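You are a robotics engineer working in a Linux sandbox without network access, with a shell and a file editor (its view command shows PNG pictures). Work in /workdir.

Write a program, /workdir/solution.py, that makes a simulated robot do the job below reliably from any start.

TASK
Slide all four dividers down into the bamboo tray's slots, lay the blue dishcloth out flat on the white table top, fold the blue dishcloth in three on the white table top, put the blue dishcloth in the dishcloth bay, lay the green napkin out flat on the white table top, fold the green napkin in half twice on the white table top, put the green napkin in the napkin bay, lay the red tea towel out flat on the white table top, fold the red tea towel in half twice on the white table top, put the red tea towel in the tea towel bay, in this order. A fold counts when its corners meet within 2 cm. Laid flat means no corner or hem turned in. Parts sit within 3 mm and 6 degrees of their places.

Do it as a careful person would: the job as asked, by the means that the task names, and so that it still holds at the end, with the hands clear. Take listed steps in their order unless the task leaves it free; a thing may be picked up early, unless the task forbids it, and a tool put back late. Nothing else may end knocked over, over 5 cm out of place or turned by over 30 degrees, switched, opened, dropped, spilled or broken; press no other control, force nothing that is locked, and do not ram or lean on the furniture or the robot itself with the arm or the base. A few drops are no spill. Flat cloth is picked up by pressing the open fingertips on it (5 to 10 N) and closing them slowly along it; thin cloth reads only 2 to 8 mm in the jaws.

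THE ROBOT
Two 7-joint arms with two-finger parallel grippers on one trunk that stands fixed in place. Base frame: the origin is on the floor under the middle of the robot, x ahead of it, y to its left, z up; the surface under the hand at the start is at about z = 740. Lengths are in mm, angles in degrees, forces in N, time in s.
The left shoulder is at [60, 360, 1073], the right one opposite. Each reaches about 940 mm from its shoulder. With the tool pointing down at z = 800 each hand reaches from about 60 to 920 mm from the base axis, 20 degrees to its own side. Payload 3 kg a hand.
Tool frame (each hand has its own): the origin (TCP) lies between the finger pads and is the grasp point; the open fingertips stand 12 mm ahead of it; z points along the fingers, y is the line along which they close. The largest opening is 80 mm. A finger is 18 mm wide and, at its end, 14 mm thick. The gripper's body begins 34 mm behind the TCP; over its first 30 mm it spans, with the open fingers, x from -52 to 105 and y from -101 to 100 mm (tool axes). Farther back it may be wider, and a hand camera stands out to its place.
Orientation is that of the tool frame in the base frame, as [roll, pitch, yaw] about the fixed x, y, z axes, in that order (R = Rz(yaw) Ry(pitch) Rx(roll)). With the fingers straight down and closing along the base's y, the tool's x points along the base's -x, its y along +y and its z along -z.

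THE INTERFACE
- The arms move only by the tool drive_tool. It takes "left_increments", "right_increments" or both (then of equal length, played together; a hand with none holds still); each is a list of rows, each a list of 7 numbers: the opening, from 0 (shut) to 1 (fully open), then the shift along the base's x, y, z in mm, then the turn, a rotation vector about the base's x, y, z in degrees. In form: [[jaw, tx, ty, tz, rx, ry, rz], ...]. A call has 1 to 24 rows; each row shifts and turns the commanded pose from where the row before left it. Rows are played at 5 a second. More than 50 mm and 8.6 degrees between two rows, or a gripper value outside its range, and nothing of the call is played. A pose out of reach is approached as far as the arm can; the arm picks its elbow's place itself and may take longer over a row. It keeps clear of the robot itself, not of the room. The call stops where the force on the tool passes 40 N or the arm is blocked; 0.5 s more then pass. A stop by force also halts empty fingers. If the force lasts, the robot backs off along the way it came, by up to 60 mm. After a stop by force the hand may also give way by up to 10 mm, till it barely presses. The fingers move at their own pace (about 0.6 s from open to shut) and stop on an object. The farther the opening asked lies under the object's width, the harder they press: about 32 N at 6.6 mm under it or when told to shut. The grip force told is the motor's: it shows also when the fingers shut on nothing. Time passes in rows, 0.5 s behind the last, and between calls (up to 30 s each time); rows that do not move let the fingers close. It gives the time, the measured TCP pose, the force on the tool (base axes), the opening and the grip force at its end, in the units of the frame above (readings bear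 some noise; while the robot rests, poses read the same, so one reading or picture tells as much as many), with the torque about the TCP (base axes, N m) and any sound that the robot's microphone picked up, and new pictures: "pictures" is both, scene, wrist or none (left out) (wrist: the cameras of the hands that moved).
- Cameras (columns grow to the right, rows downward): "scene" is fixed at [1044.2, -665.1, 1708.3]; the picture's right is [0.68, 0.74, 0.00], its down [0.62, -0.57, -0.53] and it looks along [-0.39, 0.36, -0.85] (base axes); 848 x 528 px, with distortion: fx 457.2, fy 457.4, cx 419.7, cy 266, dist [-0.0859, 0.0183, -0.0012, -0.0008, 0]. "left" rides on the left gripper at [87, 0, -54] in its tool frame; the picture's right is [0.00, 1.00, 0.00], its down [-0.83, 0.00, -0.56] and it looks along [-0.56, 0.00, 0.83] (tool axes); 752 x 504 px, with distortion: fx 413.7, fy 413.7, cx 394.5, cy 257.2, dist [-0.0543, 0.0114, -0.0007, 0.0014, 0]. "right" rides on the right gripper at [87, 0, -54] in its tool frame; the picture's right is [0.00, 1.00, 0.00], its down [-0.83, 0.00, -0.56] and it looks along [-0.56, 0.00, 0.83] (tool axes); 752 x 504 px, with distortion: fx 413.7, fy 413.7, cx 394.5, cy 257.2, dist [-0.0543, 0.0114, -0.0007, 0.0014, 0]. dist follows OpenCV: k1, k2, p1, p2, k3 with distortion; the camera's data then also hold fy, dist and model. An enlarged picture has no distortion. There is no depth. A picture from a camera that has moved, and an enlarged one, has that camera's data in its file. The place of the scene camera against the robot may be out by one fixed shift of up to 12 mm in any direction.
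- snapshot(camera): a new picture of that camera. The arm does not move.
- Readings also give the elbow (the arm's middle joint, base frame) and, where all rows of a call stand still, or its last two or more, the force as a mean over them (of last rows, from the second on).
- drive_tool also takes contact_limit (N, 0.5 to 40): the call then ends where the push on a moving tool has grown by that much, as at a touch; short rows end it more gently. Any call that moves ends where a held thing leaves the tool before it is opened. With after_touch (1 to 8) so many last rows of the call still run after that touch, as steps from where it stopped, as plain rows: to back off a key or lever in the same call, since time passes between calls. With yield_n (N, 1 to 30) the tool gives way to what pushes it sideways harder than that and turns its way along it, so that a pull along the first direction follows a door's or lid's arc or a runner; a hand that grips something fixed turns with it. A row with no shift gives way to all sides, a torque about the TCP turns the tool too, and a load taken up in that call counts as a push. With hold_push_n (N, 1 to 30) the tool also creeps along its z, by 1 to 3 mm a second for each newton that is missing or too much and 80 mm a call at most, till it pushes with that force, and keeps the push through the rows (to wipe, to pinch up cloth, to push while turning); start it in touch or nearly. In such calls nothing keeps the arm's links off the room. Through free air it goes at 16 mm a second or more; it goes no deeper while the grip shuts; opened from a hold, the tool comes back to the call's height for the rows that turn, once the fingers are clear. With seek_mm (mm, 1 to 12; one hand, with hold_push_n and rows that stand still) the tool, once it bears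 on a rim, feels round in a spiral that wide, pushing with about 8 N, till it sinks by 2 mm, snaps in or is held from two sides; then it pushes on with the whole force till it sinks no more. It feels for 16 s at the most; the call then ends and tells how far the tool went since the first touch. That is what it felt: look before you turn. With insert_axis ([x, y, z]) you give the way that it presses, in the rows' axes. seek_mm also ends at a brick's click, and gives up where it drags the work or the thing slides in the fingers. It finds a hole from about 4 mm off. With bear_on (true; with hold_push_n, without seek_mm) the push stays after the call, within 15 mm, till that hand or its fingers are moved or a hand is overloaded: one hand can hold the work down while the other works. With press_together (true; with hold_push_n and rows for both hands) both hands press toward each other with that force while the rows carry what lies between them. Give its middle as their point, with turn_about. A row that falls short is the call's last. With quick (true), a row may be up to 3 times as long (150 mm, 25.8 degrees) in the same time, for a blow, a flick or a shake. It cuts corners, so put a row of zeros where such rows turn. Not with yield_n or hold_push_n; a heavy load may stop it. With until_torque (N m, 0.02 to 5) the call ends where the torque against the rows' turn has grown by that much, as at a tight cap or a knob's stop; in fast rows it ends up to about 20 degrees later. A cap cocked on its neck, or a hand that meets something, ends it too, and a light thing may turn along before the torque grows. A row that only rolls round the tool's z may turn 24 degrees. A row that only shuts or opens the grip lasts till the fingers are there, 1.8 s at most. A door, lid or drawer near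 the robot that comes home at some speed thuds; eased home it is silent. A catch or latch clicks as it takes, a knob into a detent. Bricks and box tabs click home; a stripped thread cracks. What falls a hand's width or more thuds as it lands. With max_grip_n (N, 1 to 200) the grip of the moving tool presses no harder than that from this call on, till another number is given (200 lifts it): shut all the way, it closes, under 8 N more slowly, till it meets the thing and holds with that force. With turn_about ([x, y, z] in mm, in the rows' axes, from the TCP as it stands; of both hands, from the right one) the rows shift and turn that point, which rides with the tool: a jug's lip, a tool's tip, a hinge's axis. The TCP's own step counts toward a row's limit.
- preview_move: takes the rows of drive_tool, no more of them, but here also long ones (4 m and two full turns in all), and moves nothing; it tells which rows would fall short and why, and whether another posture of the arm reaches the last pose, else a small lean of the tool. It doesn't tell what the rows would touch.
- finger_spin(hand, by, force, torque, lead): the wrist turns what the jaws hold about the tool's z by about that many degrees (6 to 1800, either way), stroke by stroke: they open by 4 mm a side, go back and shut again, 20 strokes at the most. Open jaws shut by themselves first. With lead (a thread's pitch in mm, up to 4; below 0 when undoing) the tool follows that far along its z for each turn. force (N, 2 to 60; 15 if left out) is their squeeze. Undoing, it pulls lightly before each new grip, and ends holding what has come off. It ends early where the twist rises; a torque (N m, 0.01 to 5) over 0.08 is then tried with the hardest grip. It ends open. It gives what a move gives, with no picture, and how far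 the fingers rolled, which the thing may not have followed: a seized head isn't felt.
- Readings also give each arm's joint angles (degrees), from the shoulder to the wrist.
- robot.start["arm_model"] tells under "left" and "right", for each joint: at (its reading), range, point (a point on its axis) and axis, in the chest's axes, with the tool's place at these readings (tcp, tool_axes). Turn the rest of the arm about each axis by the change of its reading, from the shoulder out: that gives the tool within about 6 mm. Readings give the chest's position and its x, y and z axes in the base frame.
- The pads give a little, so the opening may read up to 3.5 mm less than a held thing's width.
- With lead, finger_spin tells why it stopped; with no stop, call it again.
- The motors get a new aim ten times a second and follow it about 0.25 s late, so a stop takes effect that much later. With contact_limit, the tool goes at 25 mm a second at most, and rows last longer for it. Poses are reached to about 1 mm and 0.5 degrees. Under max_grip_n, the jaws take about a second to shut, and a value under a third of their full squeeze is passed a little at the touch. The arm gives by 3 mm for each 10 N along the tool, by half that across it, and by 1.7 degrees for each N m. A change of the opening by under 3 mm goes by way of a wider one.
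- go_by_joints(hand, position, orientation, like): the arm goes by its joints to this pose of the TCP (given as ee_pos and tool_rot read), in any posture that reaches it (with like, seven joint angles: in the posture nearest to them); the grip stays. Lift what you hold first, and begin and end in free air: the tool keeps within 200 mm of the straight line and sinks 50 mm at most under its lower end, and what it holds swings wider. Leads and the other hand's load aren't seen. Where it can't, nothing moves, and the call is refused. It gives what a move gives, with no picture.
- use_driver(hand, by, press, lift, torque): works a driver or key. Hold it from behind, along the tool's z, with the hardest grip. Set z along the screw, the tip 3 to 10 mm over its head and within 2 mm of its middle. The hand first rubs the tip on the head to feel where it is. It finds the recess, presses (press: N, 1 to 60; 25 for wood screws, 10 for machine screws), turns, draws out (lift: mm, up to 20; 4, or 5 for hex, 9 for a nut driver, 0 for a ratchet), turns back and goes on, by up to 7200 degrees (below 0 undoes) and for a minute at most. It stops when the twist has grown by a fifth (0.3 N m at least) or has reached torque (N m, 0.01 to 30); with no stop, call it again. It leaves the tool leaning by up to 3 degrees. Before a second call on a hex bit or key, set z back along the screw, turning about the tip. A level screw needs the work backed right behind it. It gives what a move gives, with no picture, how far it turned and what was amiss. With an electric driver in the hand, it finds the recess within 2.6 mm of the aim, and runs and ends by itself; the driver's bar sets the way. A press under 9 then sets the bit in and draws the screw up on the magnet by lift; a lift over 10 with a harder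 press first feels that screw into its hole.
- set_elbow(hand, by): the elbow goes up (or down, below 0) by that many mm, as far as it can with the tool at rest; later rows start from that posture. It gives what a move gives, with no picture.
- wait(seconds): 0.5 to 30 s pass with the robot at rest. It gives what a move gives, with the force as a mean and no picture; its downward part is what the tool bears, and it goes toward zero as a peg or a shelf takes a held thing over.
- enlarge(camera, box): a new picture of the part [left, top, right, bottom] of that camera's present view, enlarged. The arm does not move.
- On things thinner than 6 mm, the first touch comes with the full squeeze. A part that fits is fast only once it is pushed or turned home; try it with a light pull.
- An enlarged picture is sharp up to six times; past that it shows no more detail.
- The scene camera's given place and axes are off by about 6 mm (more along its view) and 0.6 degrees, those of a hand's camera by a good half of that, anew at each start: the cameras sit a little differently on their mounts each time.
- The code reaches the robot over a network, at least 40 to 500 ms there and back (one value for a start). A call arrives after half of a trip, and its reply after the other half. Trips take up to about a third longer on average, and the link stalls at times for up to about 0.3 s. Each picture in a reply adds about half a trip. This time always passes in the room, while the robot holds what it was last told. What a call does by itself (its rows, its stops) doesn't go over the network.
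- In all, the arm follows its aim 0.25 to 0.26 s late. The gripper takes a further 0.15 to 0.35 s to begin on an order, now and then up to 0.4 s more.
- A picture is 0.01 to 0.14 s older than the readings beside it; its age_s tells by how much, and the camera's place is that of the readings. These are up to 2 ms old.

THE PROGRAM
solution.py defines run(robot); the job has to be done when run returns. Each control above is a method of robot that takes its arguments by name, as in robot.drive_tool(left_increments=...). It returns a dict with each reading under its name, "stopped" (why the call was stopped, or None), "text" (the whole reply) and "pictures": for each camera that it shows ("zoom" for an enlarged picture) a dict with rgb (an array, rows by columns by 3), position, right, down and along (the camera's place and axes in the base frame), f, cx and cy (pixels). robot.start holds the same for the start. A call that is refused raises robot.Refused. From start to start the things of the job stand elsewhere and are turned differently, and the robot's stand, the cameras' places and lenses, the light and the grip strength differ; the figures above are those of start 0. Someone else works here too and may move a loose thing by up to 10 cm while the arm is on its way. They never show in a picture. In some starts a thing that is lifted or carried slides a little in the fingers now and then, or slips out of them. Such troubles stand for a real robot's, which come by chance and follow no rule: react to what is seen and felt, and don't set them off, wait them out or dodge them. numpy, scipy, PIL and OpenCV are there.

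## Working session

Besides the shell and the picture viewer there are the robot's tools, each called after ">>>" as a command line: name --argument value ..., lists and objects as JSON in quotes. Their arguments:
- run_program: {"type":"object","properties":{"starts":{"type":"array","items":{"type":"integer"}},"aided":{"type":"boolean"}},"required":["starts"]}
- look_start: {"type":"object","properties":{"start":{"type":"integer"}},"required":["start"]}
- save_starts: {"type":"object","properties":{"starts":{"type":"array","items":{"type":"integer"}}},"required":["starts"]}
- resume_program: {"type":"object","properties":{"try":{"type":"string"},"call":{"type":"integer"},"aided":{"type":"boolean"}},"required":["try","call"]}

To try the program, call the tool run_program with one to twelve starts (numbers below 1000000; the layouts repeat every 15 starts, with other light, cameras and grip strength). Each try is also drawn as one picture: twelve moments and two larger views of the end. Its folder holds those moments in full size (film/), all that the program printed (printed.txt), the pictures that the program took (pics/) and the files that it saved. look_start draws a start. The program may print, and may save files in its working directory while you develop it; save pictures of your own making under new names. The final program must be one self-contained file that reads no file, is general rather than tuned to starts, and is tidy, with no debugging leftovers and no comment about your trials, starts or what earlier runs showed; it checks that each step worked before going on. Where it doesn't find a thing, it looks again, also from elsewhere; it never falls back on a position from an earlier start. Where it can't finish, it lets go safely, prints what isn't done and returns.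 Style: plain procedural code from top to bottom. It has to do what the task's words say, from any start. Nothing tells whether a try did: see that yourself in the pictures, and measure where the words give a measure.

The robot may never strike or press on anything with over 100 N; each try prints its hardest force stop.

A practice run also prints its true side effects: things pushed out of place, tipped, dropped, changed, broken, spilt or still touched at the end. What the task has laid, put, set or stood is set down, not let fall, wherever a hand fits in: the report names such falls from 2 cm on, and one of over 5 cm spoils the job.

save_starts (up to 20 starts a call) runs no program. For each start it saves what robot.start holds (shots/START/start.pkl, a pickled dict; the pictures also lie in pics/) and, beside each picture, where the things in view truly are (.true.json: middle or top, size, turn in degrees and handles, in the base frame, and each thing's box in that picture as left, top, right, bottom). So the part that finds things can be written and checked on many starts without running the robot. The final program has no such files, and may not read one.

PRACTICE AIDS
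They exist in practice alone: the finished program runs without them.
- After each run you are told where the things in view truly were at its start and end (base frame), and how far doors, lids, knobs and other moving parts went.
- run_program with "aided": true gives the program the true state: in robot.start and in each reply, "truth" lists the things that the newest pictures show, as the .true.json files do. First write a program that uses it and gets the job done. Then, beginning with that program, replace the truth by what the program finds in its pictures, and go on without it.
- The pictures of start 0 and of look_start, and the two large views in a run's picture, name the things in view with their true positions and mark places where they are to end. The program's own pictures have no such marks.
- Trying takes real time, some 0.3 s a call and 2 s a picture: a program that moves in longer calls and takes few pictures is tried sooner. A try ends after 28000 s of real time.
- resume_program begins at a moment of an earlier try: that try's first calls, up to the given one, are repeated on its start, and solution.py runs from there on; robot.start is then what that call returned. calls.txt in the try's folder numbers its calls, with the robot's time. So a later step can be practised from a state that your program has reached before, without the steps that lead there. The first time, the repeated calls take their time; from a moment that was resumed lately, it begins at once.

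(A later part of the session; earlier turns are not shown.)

View /workdir/tmp/m.png

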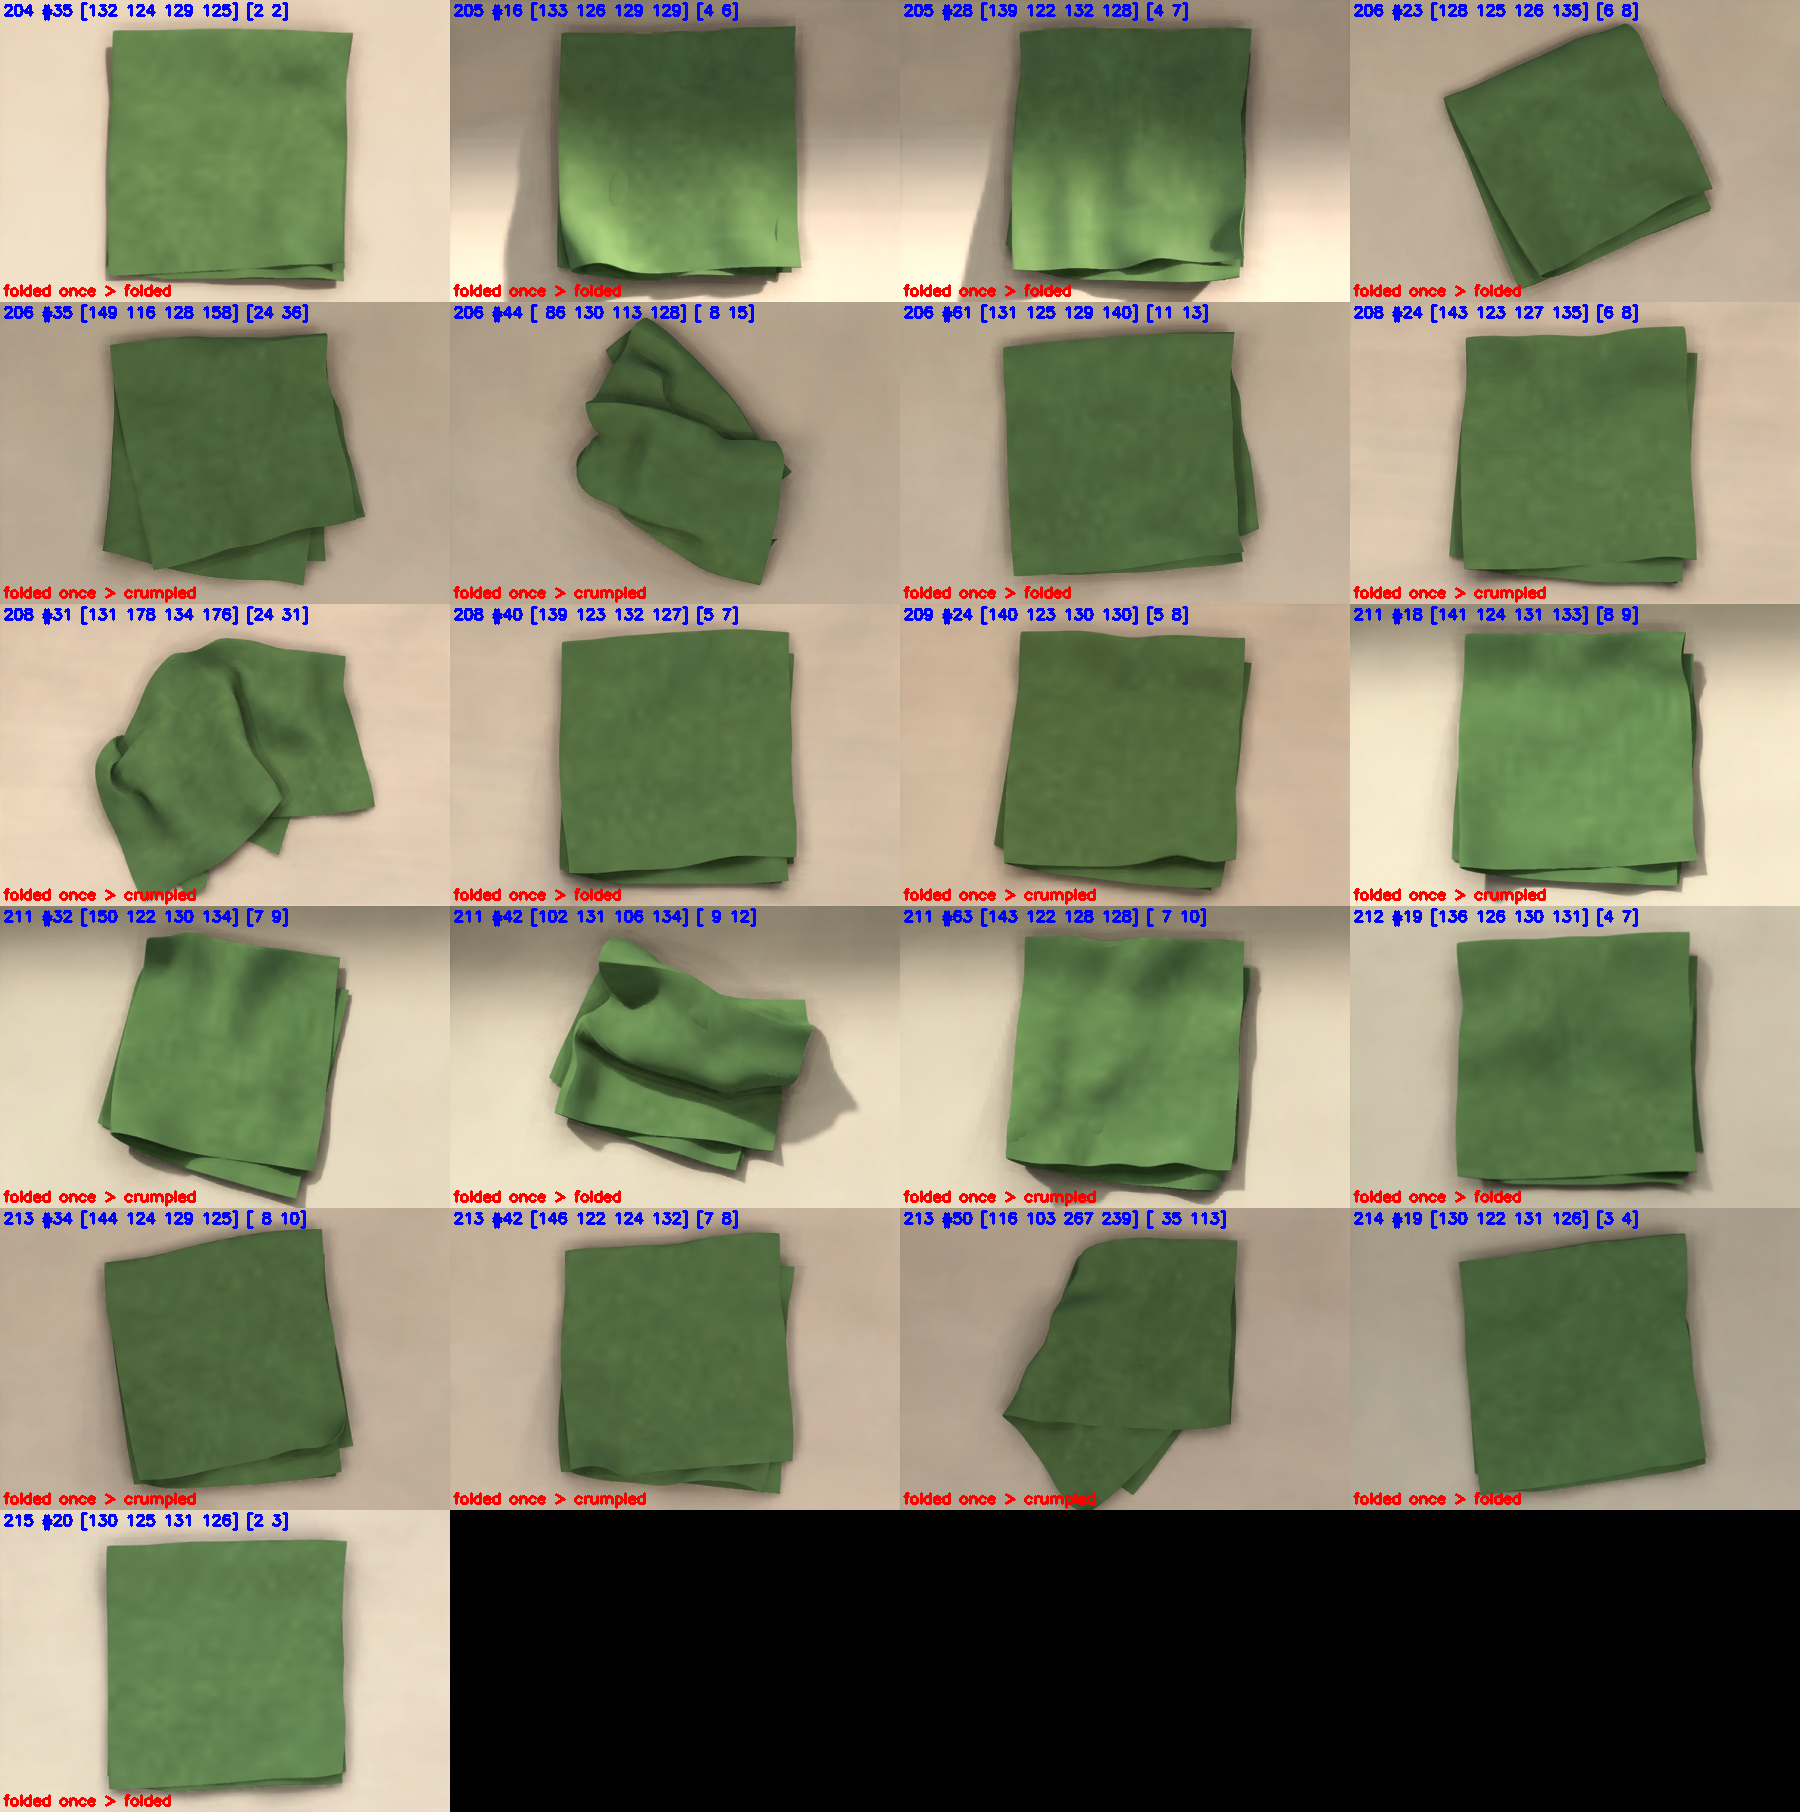

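```bash
cd /workdir && cat > tmp/rg.py <<'E'
import sys,glob,re
for d in sorted(sum([glob.glob('runs/%s_start*'%r) for r in sys.argv[2:]],[])):
    cloth='';buf=[]
    for l in open(d+'/notes.txt'):
        if 'CLOTH' in l: cloth=l
        if sys.argv[1] not in cloth: continue
        if re.search(r'\] (ridge|down|NOT)',l): buf.append(l.strip()[:130])
        m=re.search(r'shot (\d+) (.*? > .*?) area \d+ at \[.*?\] \[(.*?)\] \[(.*?)\]',l)
        if m:
            if m[2].startswith('folded once'):
                print(d[5:8],d[-3:],'#'+m[1],m[2],[round(float(x)) for x in m[3].split()],' prev',prev); [print('       ',b) for b in buf]
            prev=[round(float(x)) for x in m[3].split()]; buf=[]
E
python3 tmp/rg.py green 041; cat src/e_outline.py | head -30
```

```text
041 204 #35 folded once > folded [132, 124, 129, 125]  prev [250, 126, 252, 121]
        [444 1094] ridge 30 [3.7, 3.3] [-1.1  0.6 26.2] [ 0.2 -0.4 19.7] None
        [447 1107] down [[3.7, [0.6, 0.1, 1.9]], [4.2, [-1.8, -0.3, 4.2]]]
041 205 #16 folded once > folded [133, 126, 129, 129]  prev [123, 256, 125, 249]
        [240 558] ridge 30 [2.7, 3.2] [-0.5  1.1 25.7] [ 1.2  0.3 19.6] None
        [243 570] down [[2.8, [0.8, 0.1, -0.1]], [3.8, [-1.4, 0.2, 5.5]]]
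041 205 #27 folded once > folded once [255, 122, 253, 126]  prev [258, 118, 249, 122]
041 205 #28 folded once > folded [139, 122, 132, 128]  prev [255, 122, 253, 126]
        [367 873] ridge 30 [2.8, 2.8] [-0.6  0.5 26.6] [-0.1 -0.  19.8] None
        [370 886] down [[2.9, [-0.1, 0.7, 0.8]], [2.8, [0.1, -0.3, 0.3]]]
041 206 #23 folded once > folded [128, 125, 126, 135]  prev [125, 254, 122, 249]
        [348 788] ridge 30 [3.6, 3.4] [-1.3  0.7 25.8] [-0.3 -1.1 20.4] None
        [351 798] NOT DOWN [[0.1, [0.5, 0.6, -1.0]], [2.4, [-6.5, -1.2, 3.8]]] stopped in row 16 (right hand): the force on the tool passe
041 206 #35 folded once > crumpled [149, 116, 128, 158]  prev [126, 252, 124, 250]
        [488 1126] ridge 30 [2.3, 3.3] [-1.7  1.  25.4] [-0.2  0.3 20.2] None
        [491 1138] down [[2.3, [0.5, -0.8, 1.0]], [3.0, [0.1, 0.1, -0.1]]]
041 206 #44 folded once > crumpled [86, 130, 113, 128]  prev [126, 251, 121, 248]
        [592 1377] ridge 30 [2.4, 3.1] [-0.7  0.7 26.9] [-0.8  0.7 21. ] None
        [595 1386] NOT DOWN [[2.6, [-0.2, -1.2, -1.0]], [1.6, [0.7, -0.9, 0.4]]] stopped in row 17 (right hand): the force on the tool pas
041 206 #61 folded once > folded [131, 125, 129, 140]  prev [256, 122, 254, 125]
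        [770 1778] ridge 30 [2.7, 3.4] [-1.3 -0.2 25.4] [ 1.1 -1.  19.3] None
        [773 1790] down [[2.7, [0.1, -0.3, 0.7]], [3.4, [0.6, 0.7, 0.9]]]
041 208 #23 folded once > folded once [260, 126, 250, 125]  prev [257, 126, 255, 126]
041 208 #24 folded once > crumpled [143, 123, 127, 135]  prev [260, 126, 250, 125]
        [360 838] ridge 30 [3.0, 2.6] [-0.9  0.2 26.3] [-0.6 -1.  19.6] None
        [363 850] down [[2.7, [-0.7, -0.7, 1.7]], [2.8, [-0.1, 0.6, -0.1]]]
041 208 #31 folded once > crumpled [131, 178, 134, 176]  prev [267, 109, 251, 121]
        [429 1028] ridge 30 [7.0, 2.0] [-1.3  0.6 26.3] [-0.7  0.5 19.7] None
        [432 1039] down [[2.1, [-1.0, 0.7, 0.4]], [2.0, [-0.1, -0.4, 0.4]]]
041 208 #40 folded once > folded [139, 123, 132, 127]  prev [261, 126, 256, 126]
        [520 1256] ridge 30 [2.7, 3.0] [-0.9 -0.1 26.3] [-0.3  0.1 20. ] None
        [523 1268] down [[2.9, [0.5, 1.5, -0.1]], [3.0, [-0.2, 0.4, 1.4]]]
041 209 #24 folded once > crumpled [140, 123, 130, 130]  prev [122, 254, 125, 256]
        [486 1214] ridge 30 [2.3, 3.1] [-1.4  0.1 25.7] [-1.7 -0.8 20.4] None
        [489 1227] down [[2.3, [-0.6, -1.1, 0.7]], [3.1, [-0.5, 0.2, 1.3]]]
041 211 #17 folded once > folded once [256, 123, 252, 126]  prev [252, 127, 259, 126]
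041 211 #18 folded once > crumpled [141, 124, 131, 133]  prev [256, 123, 252, 126]
        [274 701] ridge 30 [3.3, 3.4] [-1.1  0.8 24.9] [-0.2  0.5 20.2] None
        [277 713] down [[3.2, [-0.8, -0.7, 0.2]], [2.9, [0.5, -1.2, 0.3]]]
041 211 #30 folded once > folded once [124, 268, 123, 250]  prev [128, 268, 120, 248]
041 211 #31 folded once > folded once [123, 266, 124, 248]  prev [124, 268, 123, 250]
041 211 #32 folded once > crumpled [150, 122, 130, 134]  prev [123, 266, 124, 248]
        [398 1050] ridge 30 [2.6, 2.1] [-0.4  0.8 25.4] [ 0.3  1.9 19.9] None
        [401 1062] down [[2.5, [-0.7, 0.1, 0.4]], [2.0, [0.2, -0.3, -0.1]]]
041 211 #42 folded once > folded [102, 131, 106, 134]  prev [258, 124, 257, 125]
        [498 1321] ridge 30 [2.6, 2.9] [-0.8  0.8 25.4] [-0.3 -0.2 20.8] None
        [501 1332] NOT DOWN [[2.6, [0.3, -0.1, -0.5]], [2.1, [-9.2, 0.6, 1.1]]] stopped in row 15 (right hand): the force on the tool pass
041 211 #63 folded once > crumpled [143, 122, 128, 128]  prev [259, 132, 248, 117]
        [689 1911] ridge 30 [2.4, 2.4] [-0.7  0.9 25.9] [ 0.3  0.4 19.5] None
        [692 1924] down [[2.4, [0.4, 0.0, 2.1]], [2.4, [0.5, 0.3, 0.5]]]
041 212 #19 folded once > folded [136, 126, 130, 131]  prev [252, 126, 258, 128]
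        [360 804] ridge 30 [3.0, 3.0] [-1.6  0.5 25.7] [ 0.9  0.1 19.8] None
        [363 812] NOT DOWN [[2.9, [-0.6, -0.2, 0.2]], [2.8, [0.1, -0.2, -0.3]]] stopped in row 3 (left hand): the arm was blocked (arm nea
041 213 #34 folded once > crumpled [144, 124, 129, 125]  prev [125, 257, 126, 254]
        [480 1142] ridge 30 [2.8, 3.0] [-0.9  1.7 25.4] [-0.3  0.3 19.8] None
        [483 1154] down [[2.8, [1.0, -0.4, -0.3]], [3.0, [-0.1, 0.3, 0.3]]]
041 213 #42 folded once > crumpled [146, 122, 124, 132]  prev [233, 126, 251, 124]
        [558 1354] ridge 30 [3.0, 2.9] [-2.4  0.4 25.6] [ 0.7 -0.1 21.6] None
        [561 1365] down [[3.0, [0.0, -0.1, -0.7]], [2.9, [-0.8, -0.2, 0.8]]]
041 213 #50 folded once > crumpled [116, 103, 267, 239]  prev [256, 133, 247, 107]
        [646 1578] ridge 30 [2.2, 2.3] [-1.6 -0.1 25.4] [-0.4 -1.1 19.1] None
        [649 1588] down [[2.1, [-0.1, -0.3, 0.1]], [2.3, [-1.6, 0.4, 0.1]]]
041 214 #19 folded once > folded [130, 122, 131, 126]  prev [125, 258, 127, 256]
        [311 695] ridge 30 [2.8, 3.4] [-1.2  0.  26.5] [-0.8 -0.6 19.2] None
        [314 707] down [[2.7, [-0.6, 0.6, -0.5]], [2.7, [-0.3, 0.0, 1.3]]]
041 215 #20 folded once > folded [130, 125, 131, 126]  prev [254, 126, 250, 123]
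        [305 658] ridge 30 [3.0, 3.4] [-0.9  1.4 26.3] [ 0.9  0.1 20.5] None
        [308 669] down [[2.6, [0.5, -1.0, -0.2]], [4.8, [-1.3, 0.6, 4.6]]]


# ---------------------------------------------------------------- seeing the cloths

# For each cloth: the range of its hue and the least depth of its colour, its short and long side, the length of outline
# that gives a hem's direction, the fingers' gap that pinches up one layer, how far beside a corner it is taken so that
# its other corners don't hang on one another, the least opening on a pinch of two layers, and whether it is folded in three.
CLOTHS = {
    "blue dishcloth": dict(hue=(-160, -100), depth=0.24, sides=(250, 250), leg=12, gap=49, beside=0, double=6.0, thirds=True),
    "green napkin": dict(hue=(105, 165), depth=0.2, sides=(250, 250), leg=12, gap=42, beside=58, double=2.15, thirds=False),
    "red tea towel": dict(hue=(-20, 20), depth=0.15, sides=(260, 370), leg=24, gap=42, beside=0, double=2.9, thirds=False),
}


def colour_test(name):
    def test(logs):
        hue, depth = hue_and_depth(logs)
        low, high = CLOTHS[name]["hue"]
        return (hue > low) & (hue < high) & (depth > CLOTHS[name]["depth"]) & (logs.max(-1) > -1.7)
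    return test


def divider_mask(view):
    """The pixels that show the dividers in the tray, whose wood can pass for red."""
    mask = np.zeros(view["valid"].shape, np.uint8)
    for box, _ in tray_shape()[len(TRAY):]:
        corners = placed(state["tray"], list(itertools.product(*(np.reshape(box, (3, 2)) + [-3, 3]))))
        cv2.fillConvexPoly(mask, cv2.convexHull(np.int32(project(view, corners))), 1)
    return mask
```

```bash
cd /workdir && cat src/f_handling.py; cat dev.py | head -120
```

```text
# ---------------------------------------------------------------- handling cloth

SIDE = {"left": 1, "right": -1}
OTHER = {"left": "right", "right": "left"}


def work_place(x, y=0.0):
    """A point of the table, with y counted from the line beside the tray on which the cloths are worked."""
    return np.array([x, np.clip(state["home"][1] + 505, -60, 60) + y, TABLE])


def reaching(hand, p, R):
    """The orientation R, leaning out no more than it must for the hand to reach p."""
    axis = heading(bearing(np.asarray(p) - SHOULDER[hand]) - 90)
    leans = np.arange(0, 71, 2.0)
    margins = [reach_margin(hand, p, turn(axis, lean) @ R) for lean in leans]
    return turn(axis, leans[np.argmax(np.minimum(margins, 8))]) @ R


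def carry(hand, p, R, **pace):
    return way(hand, p, reaching(hand, p, R), **pace)


def has_cloth(hand):
    return aim(hand)[2] < 0.1 and 0.8 < opening(hand) < 40


def both_hold():
    return all(map(has_cloth, HANDS))


def bring(*ways):
    """Carry a cloth along the waypoints with both hands. Gives whether they got there and still hold it."""
    if both_hold():
        go(*ways)
    return both_hold() and all(np.linalg.norm(position(hand) - ways[-1][hand][0]) < 25 for hand in HANDS)


def see_cloth(name, near, height):
    """Look down on a cloth till all of it shows. Gives its outline, and where the picture cuts that off."""
    for _ in range(3):
        hand = "left" if near[1] > 0 else "right"
        back, level = (0, TABLE + 9) if inside_tray(near) else (0.15 * height, TABLE + 2)
        view = look(hand, near - [back, 0, 0], height, -180 * SIDE[hand], park(OTHER[hand]))
        outline, cut = outline_of(view, name, level)
        if outline is None or not cut.any():
            break
        near, height = at((outline.min(0) + outline.max(0)) / 2, TABLE), height + 40
    return outline, cut


def find_cloth(name, near, height=480):
    """As see_cloth, but a cloth that isn't there is sought all over the table. The outline is None if it is nowhere."""
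    outline, cut = see_cloth(name, near, height)
    for place in (work_place(680, 300), work_place(680, -100), at(state["tray"], TABLE), work_place(900, 100)):
        if outline is None:
            outline, cut = see_cloth(name, place, 540)
    return outline, cut


def over(spot, R, height=0.0):
    """Where the TCP is when the fingertips' lowest edge stands this high over cloth at the spot."""
    edge = FINGERTIP * R[:, 2] - 9 * R[:, 0] * np.clip(R[2, 0] * 8, -1, 1)
    return at(spot, TABLE + 3 + height) - edge


def leaning(hand, spot, yaw, lean=0.0, most=24):
    """The orientation for a pinch, leaning only so that both fingertips stay level; None where the spot is out of reach."""
    for change in sorted(range(-50, 19, 2), key=abs):
        R = tool(yaw, lean + change, yaw)
        if -most <= lean + change <= 23 and reach_margin(hand, over(spot, R, 28), R) > 2:
            return R
    return None


def press_on(poses, gaps, force):
    """Set the fingertips down on the cloth; poses gives each hand's spot and orientation. Gives whether they got there."""
    def above(height, **pace):
        return both(*[way(hand, over(spot, R, height), R, **pace) for hand, (spot, R) in poses.items()])

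    for hand in poses:
        unwind(hand)
    go(both(*[carry(hand, over(spot, R, 80), R, jaw=gaps[hand], speed=450) for hand, (spot, R) in poses.items()],
            *[park(hand) for hand in HANDS if hand not in poses and not has_cloth(hand)]))
    if any(inside_tray(spot, 40) for spot, _ in poses.values()):
        go(above(9, speed=25), contact_limit=4)
    else:
        go(above(28, speed=140), above(6, speed=60))
    if any(np.linalg.norm((position(hand) - over(spot, R))[:2]) > 10 for hand, (spot, R) in poses.items()):
        note("press_on missed", [position(hand) - over(spot, R) for hand, (spot, R) in poses.items()])
        return False
    for _ in range(3):
        go(both(*[way(hand, rows=5) for hand in poses]), hold_push_n=force)
        if all(state["reply"][hand + "_force"][2] > force / 3 for hand in poses):
            break
    return True


def pinch(poses, gaps, force=7):
    """Press the open fingertips on the cloth and close them slowly along it. Gives whether every hand got hold."""
    if press_on(poses, gaps, force):
        for _ in range(3):
            if not go(both(*[way(hand, jaw=0, rows=3) for hand in poses]), hold_push_n=force)["stopped"]:
                break
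    note("pinch", {h: (gaps[h], position(h)[2], opening(h)) for h in poses})
    return all(map(has_cloth, poses))


def rise(hands, height=70):
    go(both(*[carry(hand, aim(hand)[0] + height * UP, aim(hand)[1], speed=200) for hand in hands]))


def let_go(hands, gap=60):
    if hands:
        go(both(*[way(hand, jaw=gap) for hand in hands]))
        rise(hands)


def release(hands, outward, gap):
    """Undo a pinch: the finger on the cloth's side stays where it is while the other one opens toward the bearing."""
    shifts = {hand: at(aim(hand)[1][:, 1] * (aim(hand)[1][:, 1] @ heading(outward)), 0) for hand in hands}
    if go(both(*[way(hand, aim(hand)[0] + shifts[hand] * gap / 2, jaw=gap, rows=5) for hand in hands]),
          both(*[way(hand, rows=2) for hand in hands]))["stopped"]:
        go(both(*[way(hand, jaw=gap) for hand in hands]))
    rise(hands, 90)


def set_down_cloth():
    """Bring whatever cloth is still held well over the table, lower it, and let go with both hands."""
    for _ in range(3):
        held = [hand for hand in HANDS if has_cloth(hand)]
        nearest = min((position(hand)[0] for hand in held), default=np.inf)
        if nearest < state["edge"] + 90:
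            rise(held, 70)
            inward = [state["edge"] + 230 - nearest, 0, 0]
            go(both(*[carry(hand, aim(hand)[0] + inward, aim(hand)[1], speed=150) if hand in held else park(hand) for hand in HANDS]))
    if held:
        floor = TABLE + 35 + TRAY_RIM * any(inside_tray(aim(hand)[0], 110) for hand in held)
        go(both(*[carry(hand, at(aim(hand)[0], min(floor, aim(hand)[0][2])), aim(hand)[1], speed=150) for hand in held]))
    let_go(HANDS)


def take_heap(outline, near):
    """Pinch a cloth near a point, well within its outline and clear of the tray's walls. Gives the hand that holds it, or None."""
    points, depths = inner_points(outline)
    walls = distance_to(tray_shape()[1:], state["tray"], points + 30 * UP)
    merit = (np.minimum(depths, 40) - 3 * np.maximum(42 - walls, 0) - 3 * np.maximum(state["edge"] + 45 - points[:, 0], 0)
             - np.linalg.norm(points - near, axis=1) / 6)
    merits = {hand: merit - np.maximum(np.linalg.norm((points - SHOULDER[hand])[:, :2], axis=1) - 700, 0) ** 2 / 1000
              - 100 * (hand == "left") * inside_tray(points, 100) for hand in HANDS}
    hand = max(HANDS, key=lambda h: merits[h].max())
    spot = points[merits[hand].argmax()]
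    gap = 70 if walls[merits[hand].argmax()] > 65 else 44
    R = leaning(hand, spot, bearing(spot - SHOULDER[hand]) - 180 * SIDE[hand], most=34)
    if R is not None and pinch({hand: (spot, R)}, {hand: gap}):
        return hand
    let_go([hand], gap)
    return None


def clear_work_area(first):
    """Move aside those of the later cloths that lie where this one is to be spread out."""
    later = itertools.takewhile(lambda name: name != first, reversed(CLOTHS))
    for name, aside in zip(later, (work_place(670, 430), work_place(880, 350))):
        near = work_place(750, 250)
        for _ in range(3):
            outline, _ = find_cloth(name, near)
            if outline is None or outline[:, 1].min() > work_place(0, 235)[1] - 40 * (outline[:, 0].min() > 790):
                break
            shot("aside " + name, outline)
            near = middle_of(outline)
            hand = take_heap(outline, near)
            if hand:
                R, height = aim(hand)[1], TABLE + 0.75 * CLOTHS[name]["sides"][1]
                goal = aside if hand == "left" else work_place(680, 50)
                go(carry(hand, at(aim(hand)[0], height), R), carry(hand, at(goal, height), R), way(hand, rows=2),
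                   carry(hand, at(goal, TABLE + 45), R, speed=150))
                near = at(position(hand), TABLE)
                set_down_cloth()


def hem_leans(axis, span):
    """The yaw and lean of each hand at a hem that runs from the right one to the left one; close together, they lean apart."""
    room = np.interp(wrap(axis - 90) + 90, [-15, 0, 45, 90, 135, 180], [330, 285, 180, 180, 195, 320])
    lean = np.clip((room - span) / 6, 0, 17)
    return {hand: (axis - 90 - 90 * SIDE[hand], lean * (1 - 0.3 * SIDE[hand] * heading(axis)[0])) for hand in HANDS}


def hold(span, middle, height, axis, **pace):
    """The waypoint at which a held hem lies along this axis, this high over the place of its middle."""
    ways = []
    for hand, (yaw, lean) in hem_leans(axis, span).items():
        R = tool(yaw, lean, yaw)
        ways.append(carry(hand, over(middle + SIDE[hand] * span / 2 * heading(axis), R, height), R, **pace))
    return both(*ways)


def swing(span, first, last, **pace):
    """Waypoints that take a held hem in small turns from one (middle, height, axis) to another."""
    count = max(math.ceil(abs(last[2] - first[2]) / 15), 1)
    return [hold(span, *[a + (b - a) * k / count for a, b in zip(first, last)], **pace) for k in range(count + 1)]


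def axis_from(right, left):
    return wrap(bearing(left - right) - 90) + 90


def grip_across(corners, share):
    """The poses for pinching a cloth at its left and right side, this share of the way along it; None if out of reach."""
    right, left = corners[0] + share * (corners[1] - corners[0]), corners[3] + share * (corners[2] - corners[3])
    axis = axis_from(right, left)
    spots = {"left": at(left - 11 * heading(axis), TABLE), "right": at(right + 11 * heading(axis), TABLE)}
    leans = hem_leans(axis, np.linalg.norm(spots["left"] - spots["right"]))
    poses = {hand: (spot, leaning(hand, spot, *leans[hand], most=36)) for hand, spot in spots.items()}
    return poses if -15 < axis < 195 and all(R is not None for _, R in poses.values()) else None


def fingertips(hand):
    """The spot of the table over which the fingertips' lowest edge stands, at that edge's height over a cloth."""
    return position(hand) - over([0, 0], orientation(hand)) + TABLE * UP


def unpinch(hands, gap):
    """Open the fingers along the cloth, which pushes back what they have gathered."""
    go(both(*[way(hand, jaw=gap, rows=5) for hand in hands]), hold_push_n=5)
    rise(hands)


def take_across(poses, gap, force):
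    """Pinch with both hands and try the hold. Gives the span, the middle and the axis of the line between them, or None."""
    if not poses:
        return None
    if pinch(poses, dict.fromkeys(HANDS, gap), force):
        left, right = (at(fingertips(hand), TABLE) for hand in HANDS)
        rise(HANDS, 10)
        note("across", [opening(h) for h in HANDS], left - poses["left"][0], right - poses["right"][0], [state["reply"][h + "_force"] for h in HANDS])
        if both_hold():
            return np.linalg.norm(left - right) + 1, (left + right) / 2, axis_from(right, left)
        rise(HANDS, -8)
    unpinch(HANDS, gap)
    return None
"""Development helpers: loads the source parts into one namespace and logs the calls."""
import glob, time, json, os, pickle
import numpy as np, cv2
def load_src(ns, parts=None):
    for f in sorted(glob.glob('/workdir/src/*.py')):
        if parts is None or os.path.basename(f)[0] in parts:
            exec(compile(open(f).read(), f, 'exec'), ns)
class Logged:
    def __init__(s, robot):
        s.r = robot; s.start = robot.start; s.Refused = robot.Refused; s.t0 = time.time(); s.n = 0; s.now = 0; s.cap = 1e9
        s.log = open('calls.log', 'w'); s.truth = robot.start.get('truth')
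    def __getattr__(s, name):
        def call(**kw):
            if s.now > s.cap: raise Cap()
            r = getattr(s.r, name)(**kw); s.n += 1; s.now = r.get('time') or s.now
            if r.get('truth'): s.truth = r['truth']
            opts = {k: v for k, v in kw.items() if 'increments' not in k}
            hs = [h for h in ('left', 'right') if h + '_increments' in kw]
            nrows = len(kw[hs[0] + '_increments']) if hs else 0
            line = '%d real %.0f sim %s %s rows %d %s' % (s.n, time.time() - s.t0, r.get('time'), name, nrows, opts)
            for h in hs:
                line += ' | %s %s %s f %s w %s' % (h[0], r[h + '_ee_pos'], r[h + '_tool_rot'], r.get(h + '_mean force', r[h + '_force']), r[h + '_grip_width']) + ' j ' + str([round(a) for a in r[h + '_joint angles']])
            if hs:
                tail = r['text'].split('chest axes')[-1].split('\n', 1)
                if len(tail) > 1: line += ' || ' + tail[1].replace('\n', ' / ')[:170]
                odd = [l for l in r['text'].split('chest axes')[0].split('\n') if l and not l.startswith(('time', 'left_', 'right_', 'chest')) and 'joints allow' not in l]
                if odd: line += ' ## ' + ' / '.join(odd)[:250]
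            s.log.write(line + '\n'); s.log.flush()
            return r
        return call
def things(truth, name): return [t for t in truth if t['name'] == name]
def load(f):
    c = json.load(open(f[:-4] + '.json'))
    c = {k: (np.array(v) if isinstance(v, list) else v) for k, v in c.items()}
    c['rgb'] = cv2.imread(f)[..., ::-1].copy()
    return c
def top(ns, cam, box, z=742, step=1.0, grid=True):
    im = ns['sample'](cam['rgb'], ns['project'](cam, ns['plane_grid'](box, z, step)))[..., ::-1].copy()
    if grid:
        for x in range(int(np.ceil(box[0] / 50) * 50), int(box[1]), 50):
            r = int((x - box[0]) / step); cv2.putText(im, str(x), (0, r + 4), 0, 0.35, (0, 0, 255), 1)
            for y in range(int(np.ceil(box[2] / 50) * 50), int(box[3]), 50):
                c = int((y - box[2]) / step); cv2.drawMarker(im, (c, r), (0, 0, 0), cv2.MARKER_CROSS, 3)
        for y in range(int(np.ceil(box[2] / 50) * 50), int(box[3]), 50):
            cv2.putText(im, str(y), (int((y - box[2]) / step) - 10, 10), 0, 0.35, (0, 0, 255), 1)
    return im
def quiet(ns):
    """Send the program's prints to notes.txt."""
    import builtins
    f = open('notes.txt', 'w'); np.set_printoptions(precision=2, suppress=True, linewidth=200)
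    def p(*a):
        r = ns['state'].get('robot'); builtins.print('[%s]' % getattr(r, 'n', ''), *a, file=f, flush=True)
    ns['print'] = p; cv2.setNumThreads(1)
def draw(ns, view, outline, corners=(), marks=(), text='', half=None):
    c = (outline.min(0) + outline.max(0)) / 2; h = half or max(np.ptp(outline, axis=0).max() / 2 + 25, 130)
    box = (c[0] - h, c[0] + h, c[1] - h, c[1] + h); k = 2 * h / 460
    im = top(ns, view, box, 742, k)
    px = lambda p: (int((p[1] - box[2]) / k), int((p[0] - box[0]) / k))
    for p in outline[::3]: cv2.circle(im, px(p), 0, (0, 255, 255))
    for q in corners:
        if q['rating'] > 0.04:
            cv2.line(im, px(q['tip']), px(q['tip'] - 10 * ns['heading'](q['inward'])), (0, 0, 0), 1)
            cv2.putText(im, '%d/%d' % (q['rating'] * 100, q['angle']), px(q['tip'] - 14 * ns['heading'](q['inward']) - [0, 10, 0]), 0, 0.45, (160, 0, 160), 1)
    for p in marks: cv2.circle(im, px(p), 8, (0, 200, 255), 2)
    cv2.putText(im, text, (30, 30), 0, 0.55, (0, 0, 0), 2)
    return im[:460, :460]
class Cap(Exception): pass
def dump_dividers(ns):
    """Practice only: get the dividers out of the work area by the true state."""
    st, go, way, tool, at = ns['state'], ns['go'], ns['way'], ns['tool'], ns['at']
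    y = st['tray'][1]
    for rep in range(7):
        ns['look']('right', (640, y + 330), 480, 90)
        ds = [d for d in things(st['robot'].truth, 'tray divider') if d['centre'][1] > y + 200 and d['centre'][2] > 700]
        if not ds: break
        for d in sorted(ds, key=lambda d: d['centre'][0]):
            p = at(d['centre'], max(d['centre'][2] + 10, 754)); a = d['yaw'] % 180
            lean = next((l for l in range(0, 40, 2) if ns['reach_margin']('right', p, tool(a, l, a - 90)) > 0), 40)
            R = tool(a, lean, a - 90)
            go(way('right', p - 70 * R[:, 2], R, 36 if d['centre'][2] > 755 else 56, speed=600), way('right', p - 50 * R[:, 2], rows=2), way('right', p, speed=150), way('right', jaw=0))
            if st['reply']['stopped'] or ns['opening']('right') < 5:
                go(way('right', jaw=50), way('right', p + [0, 0, 100])); break
            go(way('right', p + [-20, 0, 100], speed=300), way('right', [560 + 10 * ds.index(d), y - 200, 880], tool(0), speed=600), way('right', jaw=70))
def bin_cloth(ns, name, to=None):
    st, go, way, at = ns['state'], ns['go'], ns['way'], ns['at']
    t = things(st['robot'].start['truth'], name)[0]; p = at(t['centre'], 760)
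    h = 'left' if to is not None else 'right'
    if h == 'right' and ns['reach_margin'](h, p, ns['DOWN']) < -30:
        bin_cloth(ns, name, np.array([620., 0, 0])); p = np.array([620., 0, 760])
    yaw = ns['tool'](-90 * ns['SIDE'][h])
    go(ns['both'](ns['carry'](h, p + [0, 0, 90], yaw, jaw=70, speed=500), ns['park'](ns['OTHER'][h])), ns['carry'](h, p + [0, 0, 6], yaw, speed=150), way(h, jaw=0))
    to = np.array([560 + 170 * (name[0] == 'g'), st['tray'][1] - 255, 0]) if to is None else to
    go(ns['carry'](h, at(p, 990), yaw), ns['carry'](h, at(to, 990), yaw, speed=400), ns['carry'](h, at(to, 835), yaw), way(h, jaw=70), ns['carry'](h, at(to, 950), yaw, speed=400))
def sweep_dividers(ns):
    """Practice only: shove the dividers off the near edge, by the true state."""
    st, go, way, tool, at = ns['state'], ns['go'], ns['way'], ns['tool'], ns['at']
    y = st['tray'][1]
    ds = [d for d in things(st['robot'].start['truth'], 'tray divider')]
    for rep in range(3):
        if not ds: break
        d = max(ds, key=lambda d: d['centre'][0]); x = d['centre'][0] + abs(np.cos(np.radians(d['yaw']))) * 60 + 30
        yy = d['centre'][1] if rep else np.mean([e['centre'][1] for e in ds])
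        R = ns['reaching']('right', np.array([x, yy, 775]), tool(0))
        go(way('right', [x, yy, 850], R, 80, speed=600), way('right', [x, yy, 772], speed=300), way('right', [min(x, 780), yy, 770], tool(0), speed=240), way('right', [435, yy, 770], speed=240), way('right', [435, yy, 900], speed=600))
        ns['look']('right', (640, y + 330), 480, 90)
        ds = [d for d in things(st['robot'].truth, 'tray divider') if d['centre'][1] > y + 190 and d['centre'][2] > 700]

def resumed(ns, robot, edge=460, y=-505):
    robot = Logged(robot); ns['begin'](robot); st = ns['state']
    st.update(edge=edge, tray=np.array([752., y, 740, 0, 0, 0]), drop=5, n=0, k=0, bite=0, press=7, watch=lambda tag: None); st['way round'] = 1
    return robot
def zoom(ns, p, half=110):
    st = ns['state']; cam = st['scene']; c = ns['project'](cam, np.array(p, float))
    r = st['robot'].enlarge(camera='scene', box=[int(max(c[0] - half, 0)), int(max(c[1] - half * 0.62, 0)), int(min(c[0] + half, 848)), int(min(c[1] + half * 0.62, 528))])
    st['z'] = st.get('z', 0) + 1
    cv2.imwrite('z%02d.png' % st['z'], r['pictures']['zoom']['rgb'][..., ::-1])
def restore(ns, folder):
    """Practice only: the calibration that an earlier try printed."""
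    import re
    st = ns['state']
```

```bash
cd /workdir && ls runs/041_start206 | head -80 | tr '\n' ' '; echo; cat build_dev.py; ls runs | cut -c1-3 | uniq | tr '\n' ' '; echo; for r in 036 037 038 039 040; do python3 tmp/rg.py green $r | grep -v "down\|^  *\[" ; done
```

```text
c07t.png c13t.png c14t.png c22t.png c23t.png c24t.png c34t.png c35t.png c43t.png c44t.png c60t.png c61t.png c62t.png c66t.png c67t.png calls.log calls.txt f06.png f07.png f12.png f13.png f14.png f21.png f22.png f23.png f24.png f33.png f34.png f35.png f42.png f43.png f44.png f59.png f60.png f61.png f62.png f66.png f67.png film film.png notes.txt pics printed.txt r01.png r02.png r03.png r04.png r05.png r08.png r09.png r10.png r11.png r15.png r16.png r17.png r18.png r19.png r20.png r25.png r26.png r27.png r28.png r29.png r30.png r31.png r32.png r36.png r37.png r38.png r39.png r40.png r41.png r45.png r46.png r47.png r48.png r49.png r50.png r51.png r52.png 
"""Self-contained development build: the program with its notes and close-ups."""
import glob, sys, re
text = ''.join(open(f).read() for f in sorted(glob.glob('/workdir/src/*.py')))
text = re.sub(r'TIME_LIMIT = [0-9.]+', 'TIME_LIMIT = ' + sys.argv[1], text)
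text += '''

import types, os, traceback
dev = types.ModuleType("dev"); exec(%r, dev.__dict__)
dev.hooks(globals())
plain_shot, plain_run = shot, run
def shot(tag, outline, corners=(), marks=(), fold=False):
    try:
        plain_shot(tag, outline, corners, marks, fold)
        if fold and outline is not None and not tag.startswith("crumpled"):
            close_up(middle_of(outline), min(0.62 * np.ptp(outline, axis=0).max() + 40, 370), "t")
    except Exception:
        note("DEV", traceback.format_exc())
def run(robot):
    state["k"] = os.getcwd().split("start")[-1]; state["close ups"] = True
    try:
        plain_run(dev.Logged(robot)); note("END")
    except Exception:
        note(traceback.format_exc())
''' % open('/workdir/dev.py').read()
open('/workdir/solution.py', 'w').write(text)
002 003 004 005 006 007 008 009 010 011 012 013 014 015 016 017 018 019 020 021 022 023 024 025 026 027 028 029 030 031 032 033 034 035 036 037 038 039 040 041 
036 144 #8 folded once > folded once [249, 125, 252, 127]  prev [253, 123, 253, 126]
036 144 #9 folded once > crumpled [126, 138, 137, 159]  prev [249, 125, 252, 127]
036 150 #10 folded once > crumpled [152, 131, 118, 169]  prev [254, 123, 246, 125]
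036 154 #9 folded once > crumpled [132, 141, 140, 178]  prev [259, 126, 240, 126]
037 166 #11 folded once > folded once [144, 248, 129, 260]  prev [138, 259, 125, 252]
037 166 #12 folded once > crumpled [123, 153, 146, 170]  prev [144, 248, 129, 260]
038 169 #20 folded once > crumpled [130, 128, 126, 92]  prev [125, 256, 123, 252]
038 170 #10 folded once > folded [130, 120, 126, 118]  prev [249, 122, 250, 124]
038 174 #16 folded once > folded once [126, 249, 121, 241]  prev [121, 250, 120, 250]
038 174 #17 folded once > crumpled [146, 110, 124, 133]  prev [126, 249, 121, 241]
038 175 #16 folded once > crumpled [170, 123, 117, 128]  prev [253, 111, 251, 124]
038 178 #20 folded once > crumpled [129, 111, 131, 146]  prev [125, 254, 128, 252]
039 180 #8 folded once > folded once [252, 124, 247, 127]  prev [126, 254, 122, 250]
039 180 #9 folded once > folded once [125, 252, 125, 252]  prev [252, 124, 247, 127]
039 180 #10 folded once > crumpled [142, 121, 131, 132]  prev [125, 252, 125, 252]
039 180 #26 folded once > folded once [126, 258, 127, 255]  prev [128, 257, 126, 258]
039 180 #27 folded once > folded [118, 122, 129, 138]  prev [126, 258, 127, 255]
039 182 #11 folded once > crumpled [167, 120, 124, 150]  prev [260, 129, 255, 124]
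039 184 #10 folded once > folded [135, 123, 127, 130]  prev [257, 125, 258, 126]
039 184 #20 folded once > folded once [128, 258, 125, 254]  prev [128, 259, 124, 254]
039 184 #21 folded once > crumpled [80, 130, 75, 132]  prev [128, 258, 125, 254]
039 186 #14 folded once > folded once [262, 123, 240, 114]  prev [266, 125, 249, 120]
039 186 #15 folded once > crumpled [158, 119, 121, 157]  prev [262, 123, 240, 114]
039 190 #10 folded once > folded [127, 125, 131, 128]  prev [126, 255, 125, 256]
040 193 #9 folded once > folded [130, 127, 128, 134]  prev [126, 254, 124, 255]
040 194 #20 folded once > folded [138, 121, 126, 139]  prev [262, 123, 245, 120]
040 195 #15 folded once > folded [126, 126, 131, 127]  prev [125, 256, 128, 252]
040 196 #11 folded once > crumpled [146, 126, 127, 128]  prev [122, 267, 129, 251]
040 196 #19 folded once > folded once [122, 262, 123, 247]  prev [122, 263, 126, 252]
040 196 #20 folded once > folded once [124, 262, 121, 250]  prev [122, 262, 123, 247]
040 196 #21 folded once > crumpled [145, 121, 127, 130]  prev [124, 262, 121, 250]
040 197 #22 folded once > folded [132, 125, 130, 132]  prev [255, 127, 254, 121]
040 199 #9 folded once > crumpled [129, 125, 129, 147]  prev [255, 126, 253, 122]
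040 202 #9 folded once > folded [133, 124, 128, 126]  prev [254, 127, 254, 125]
```

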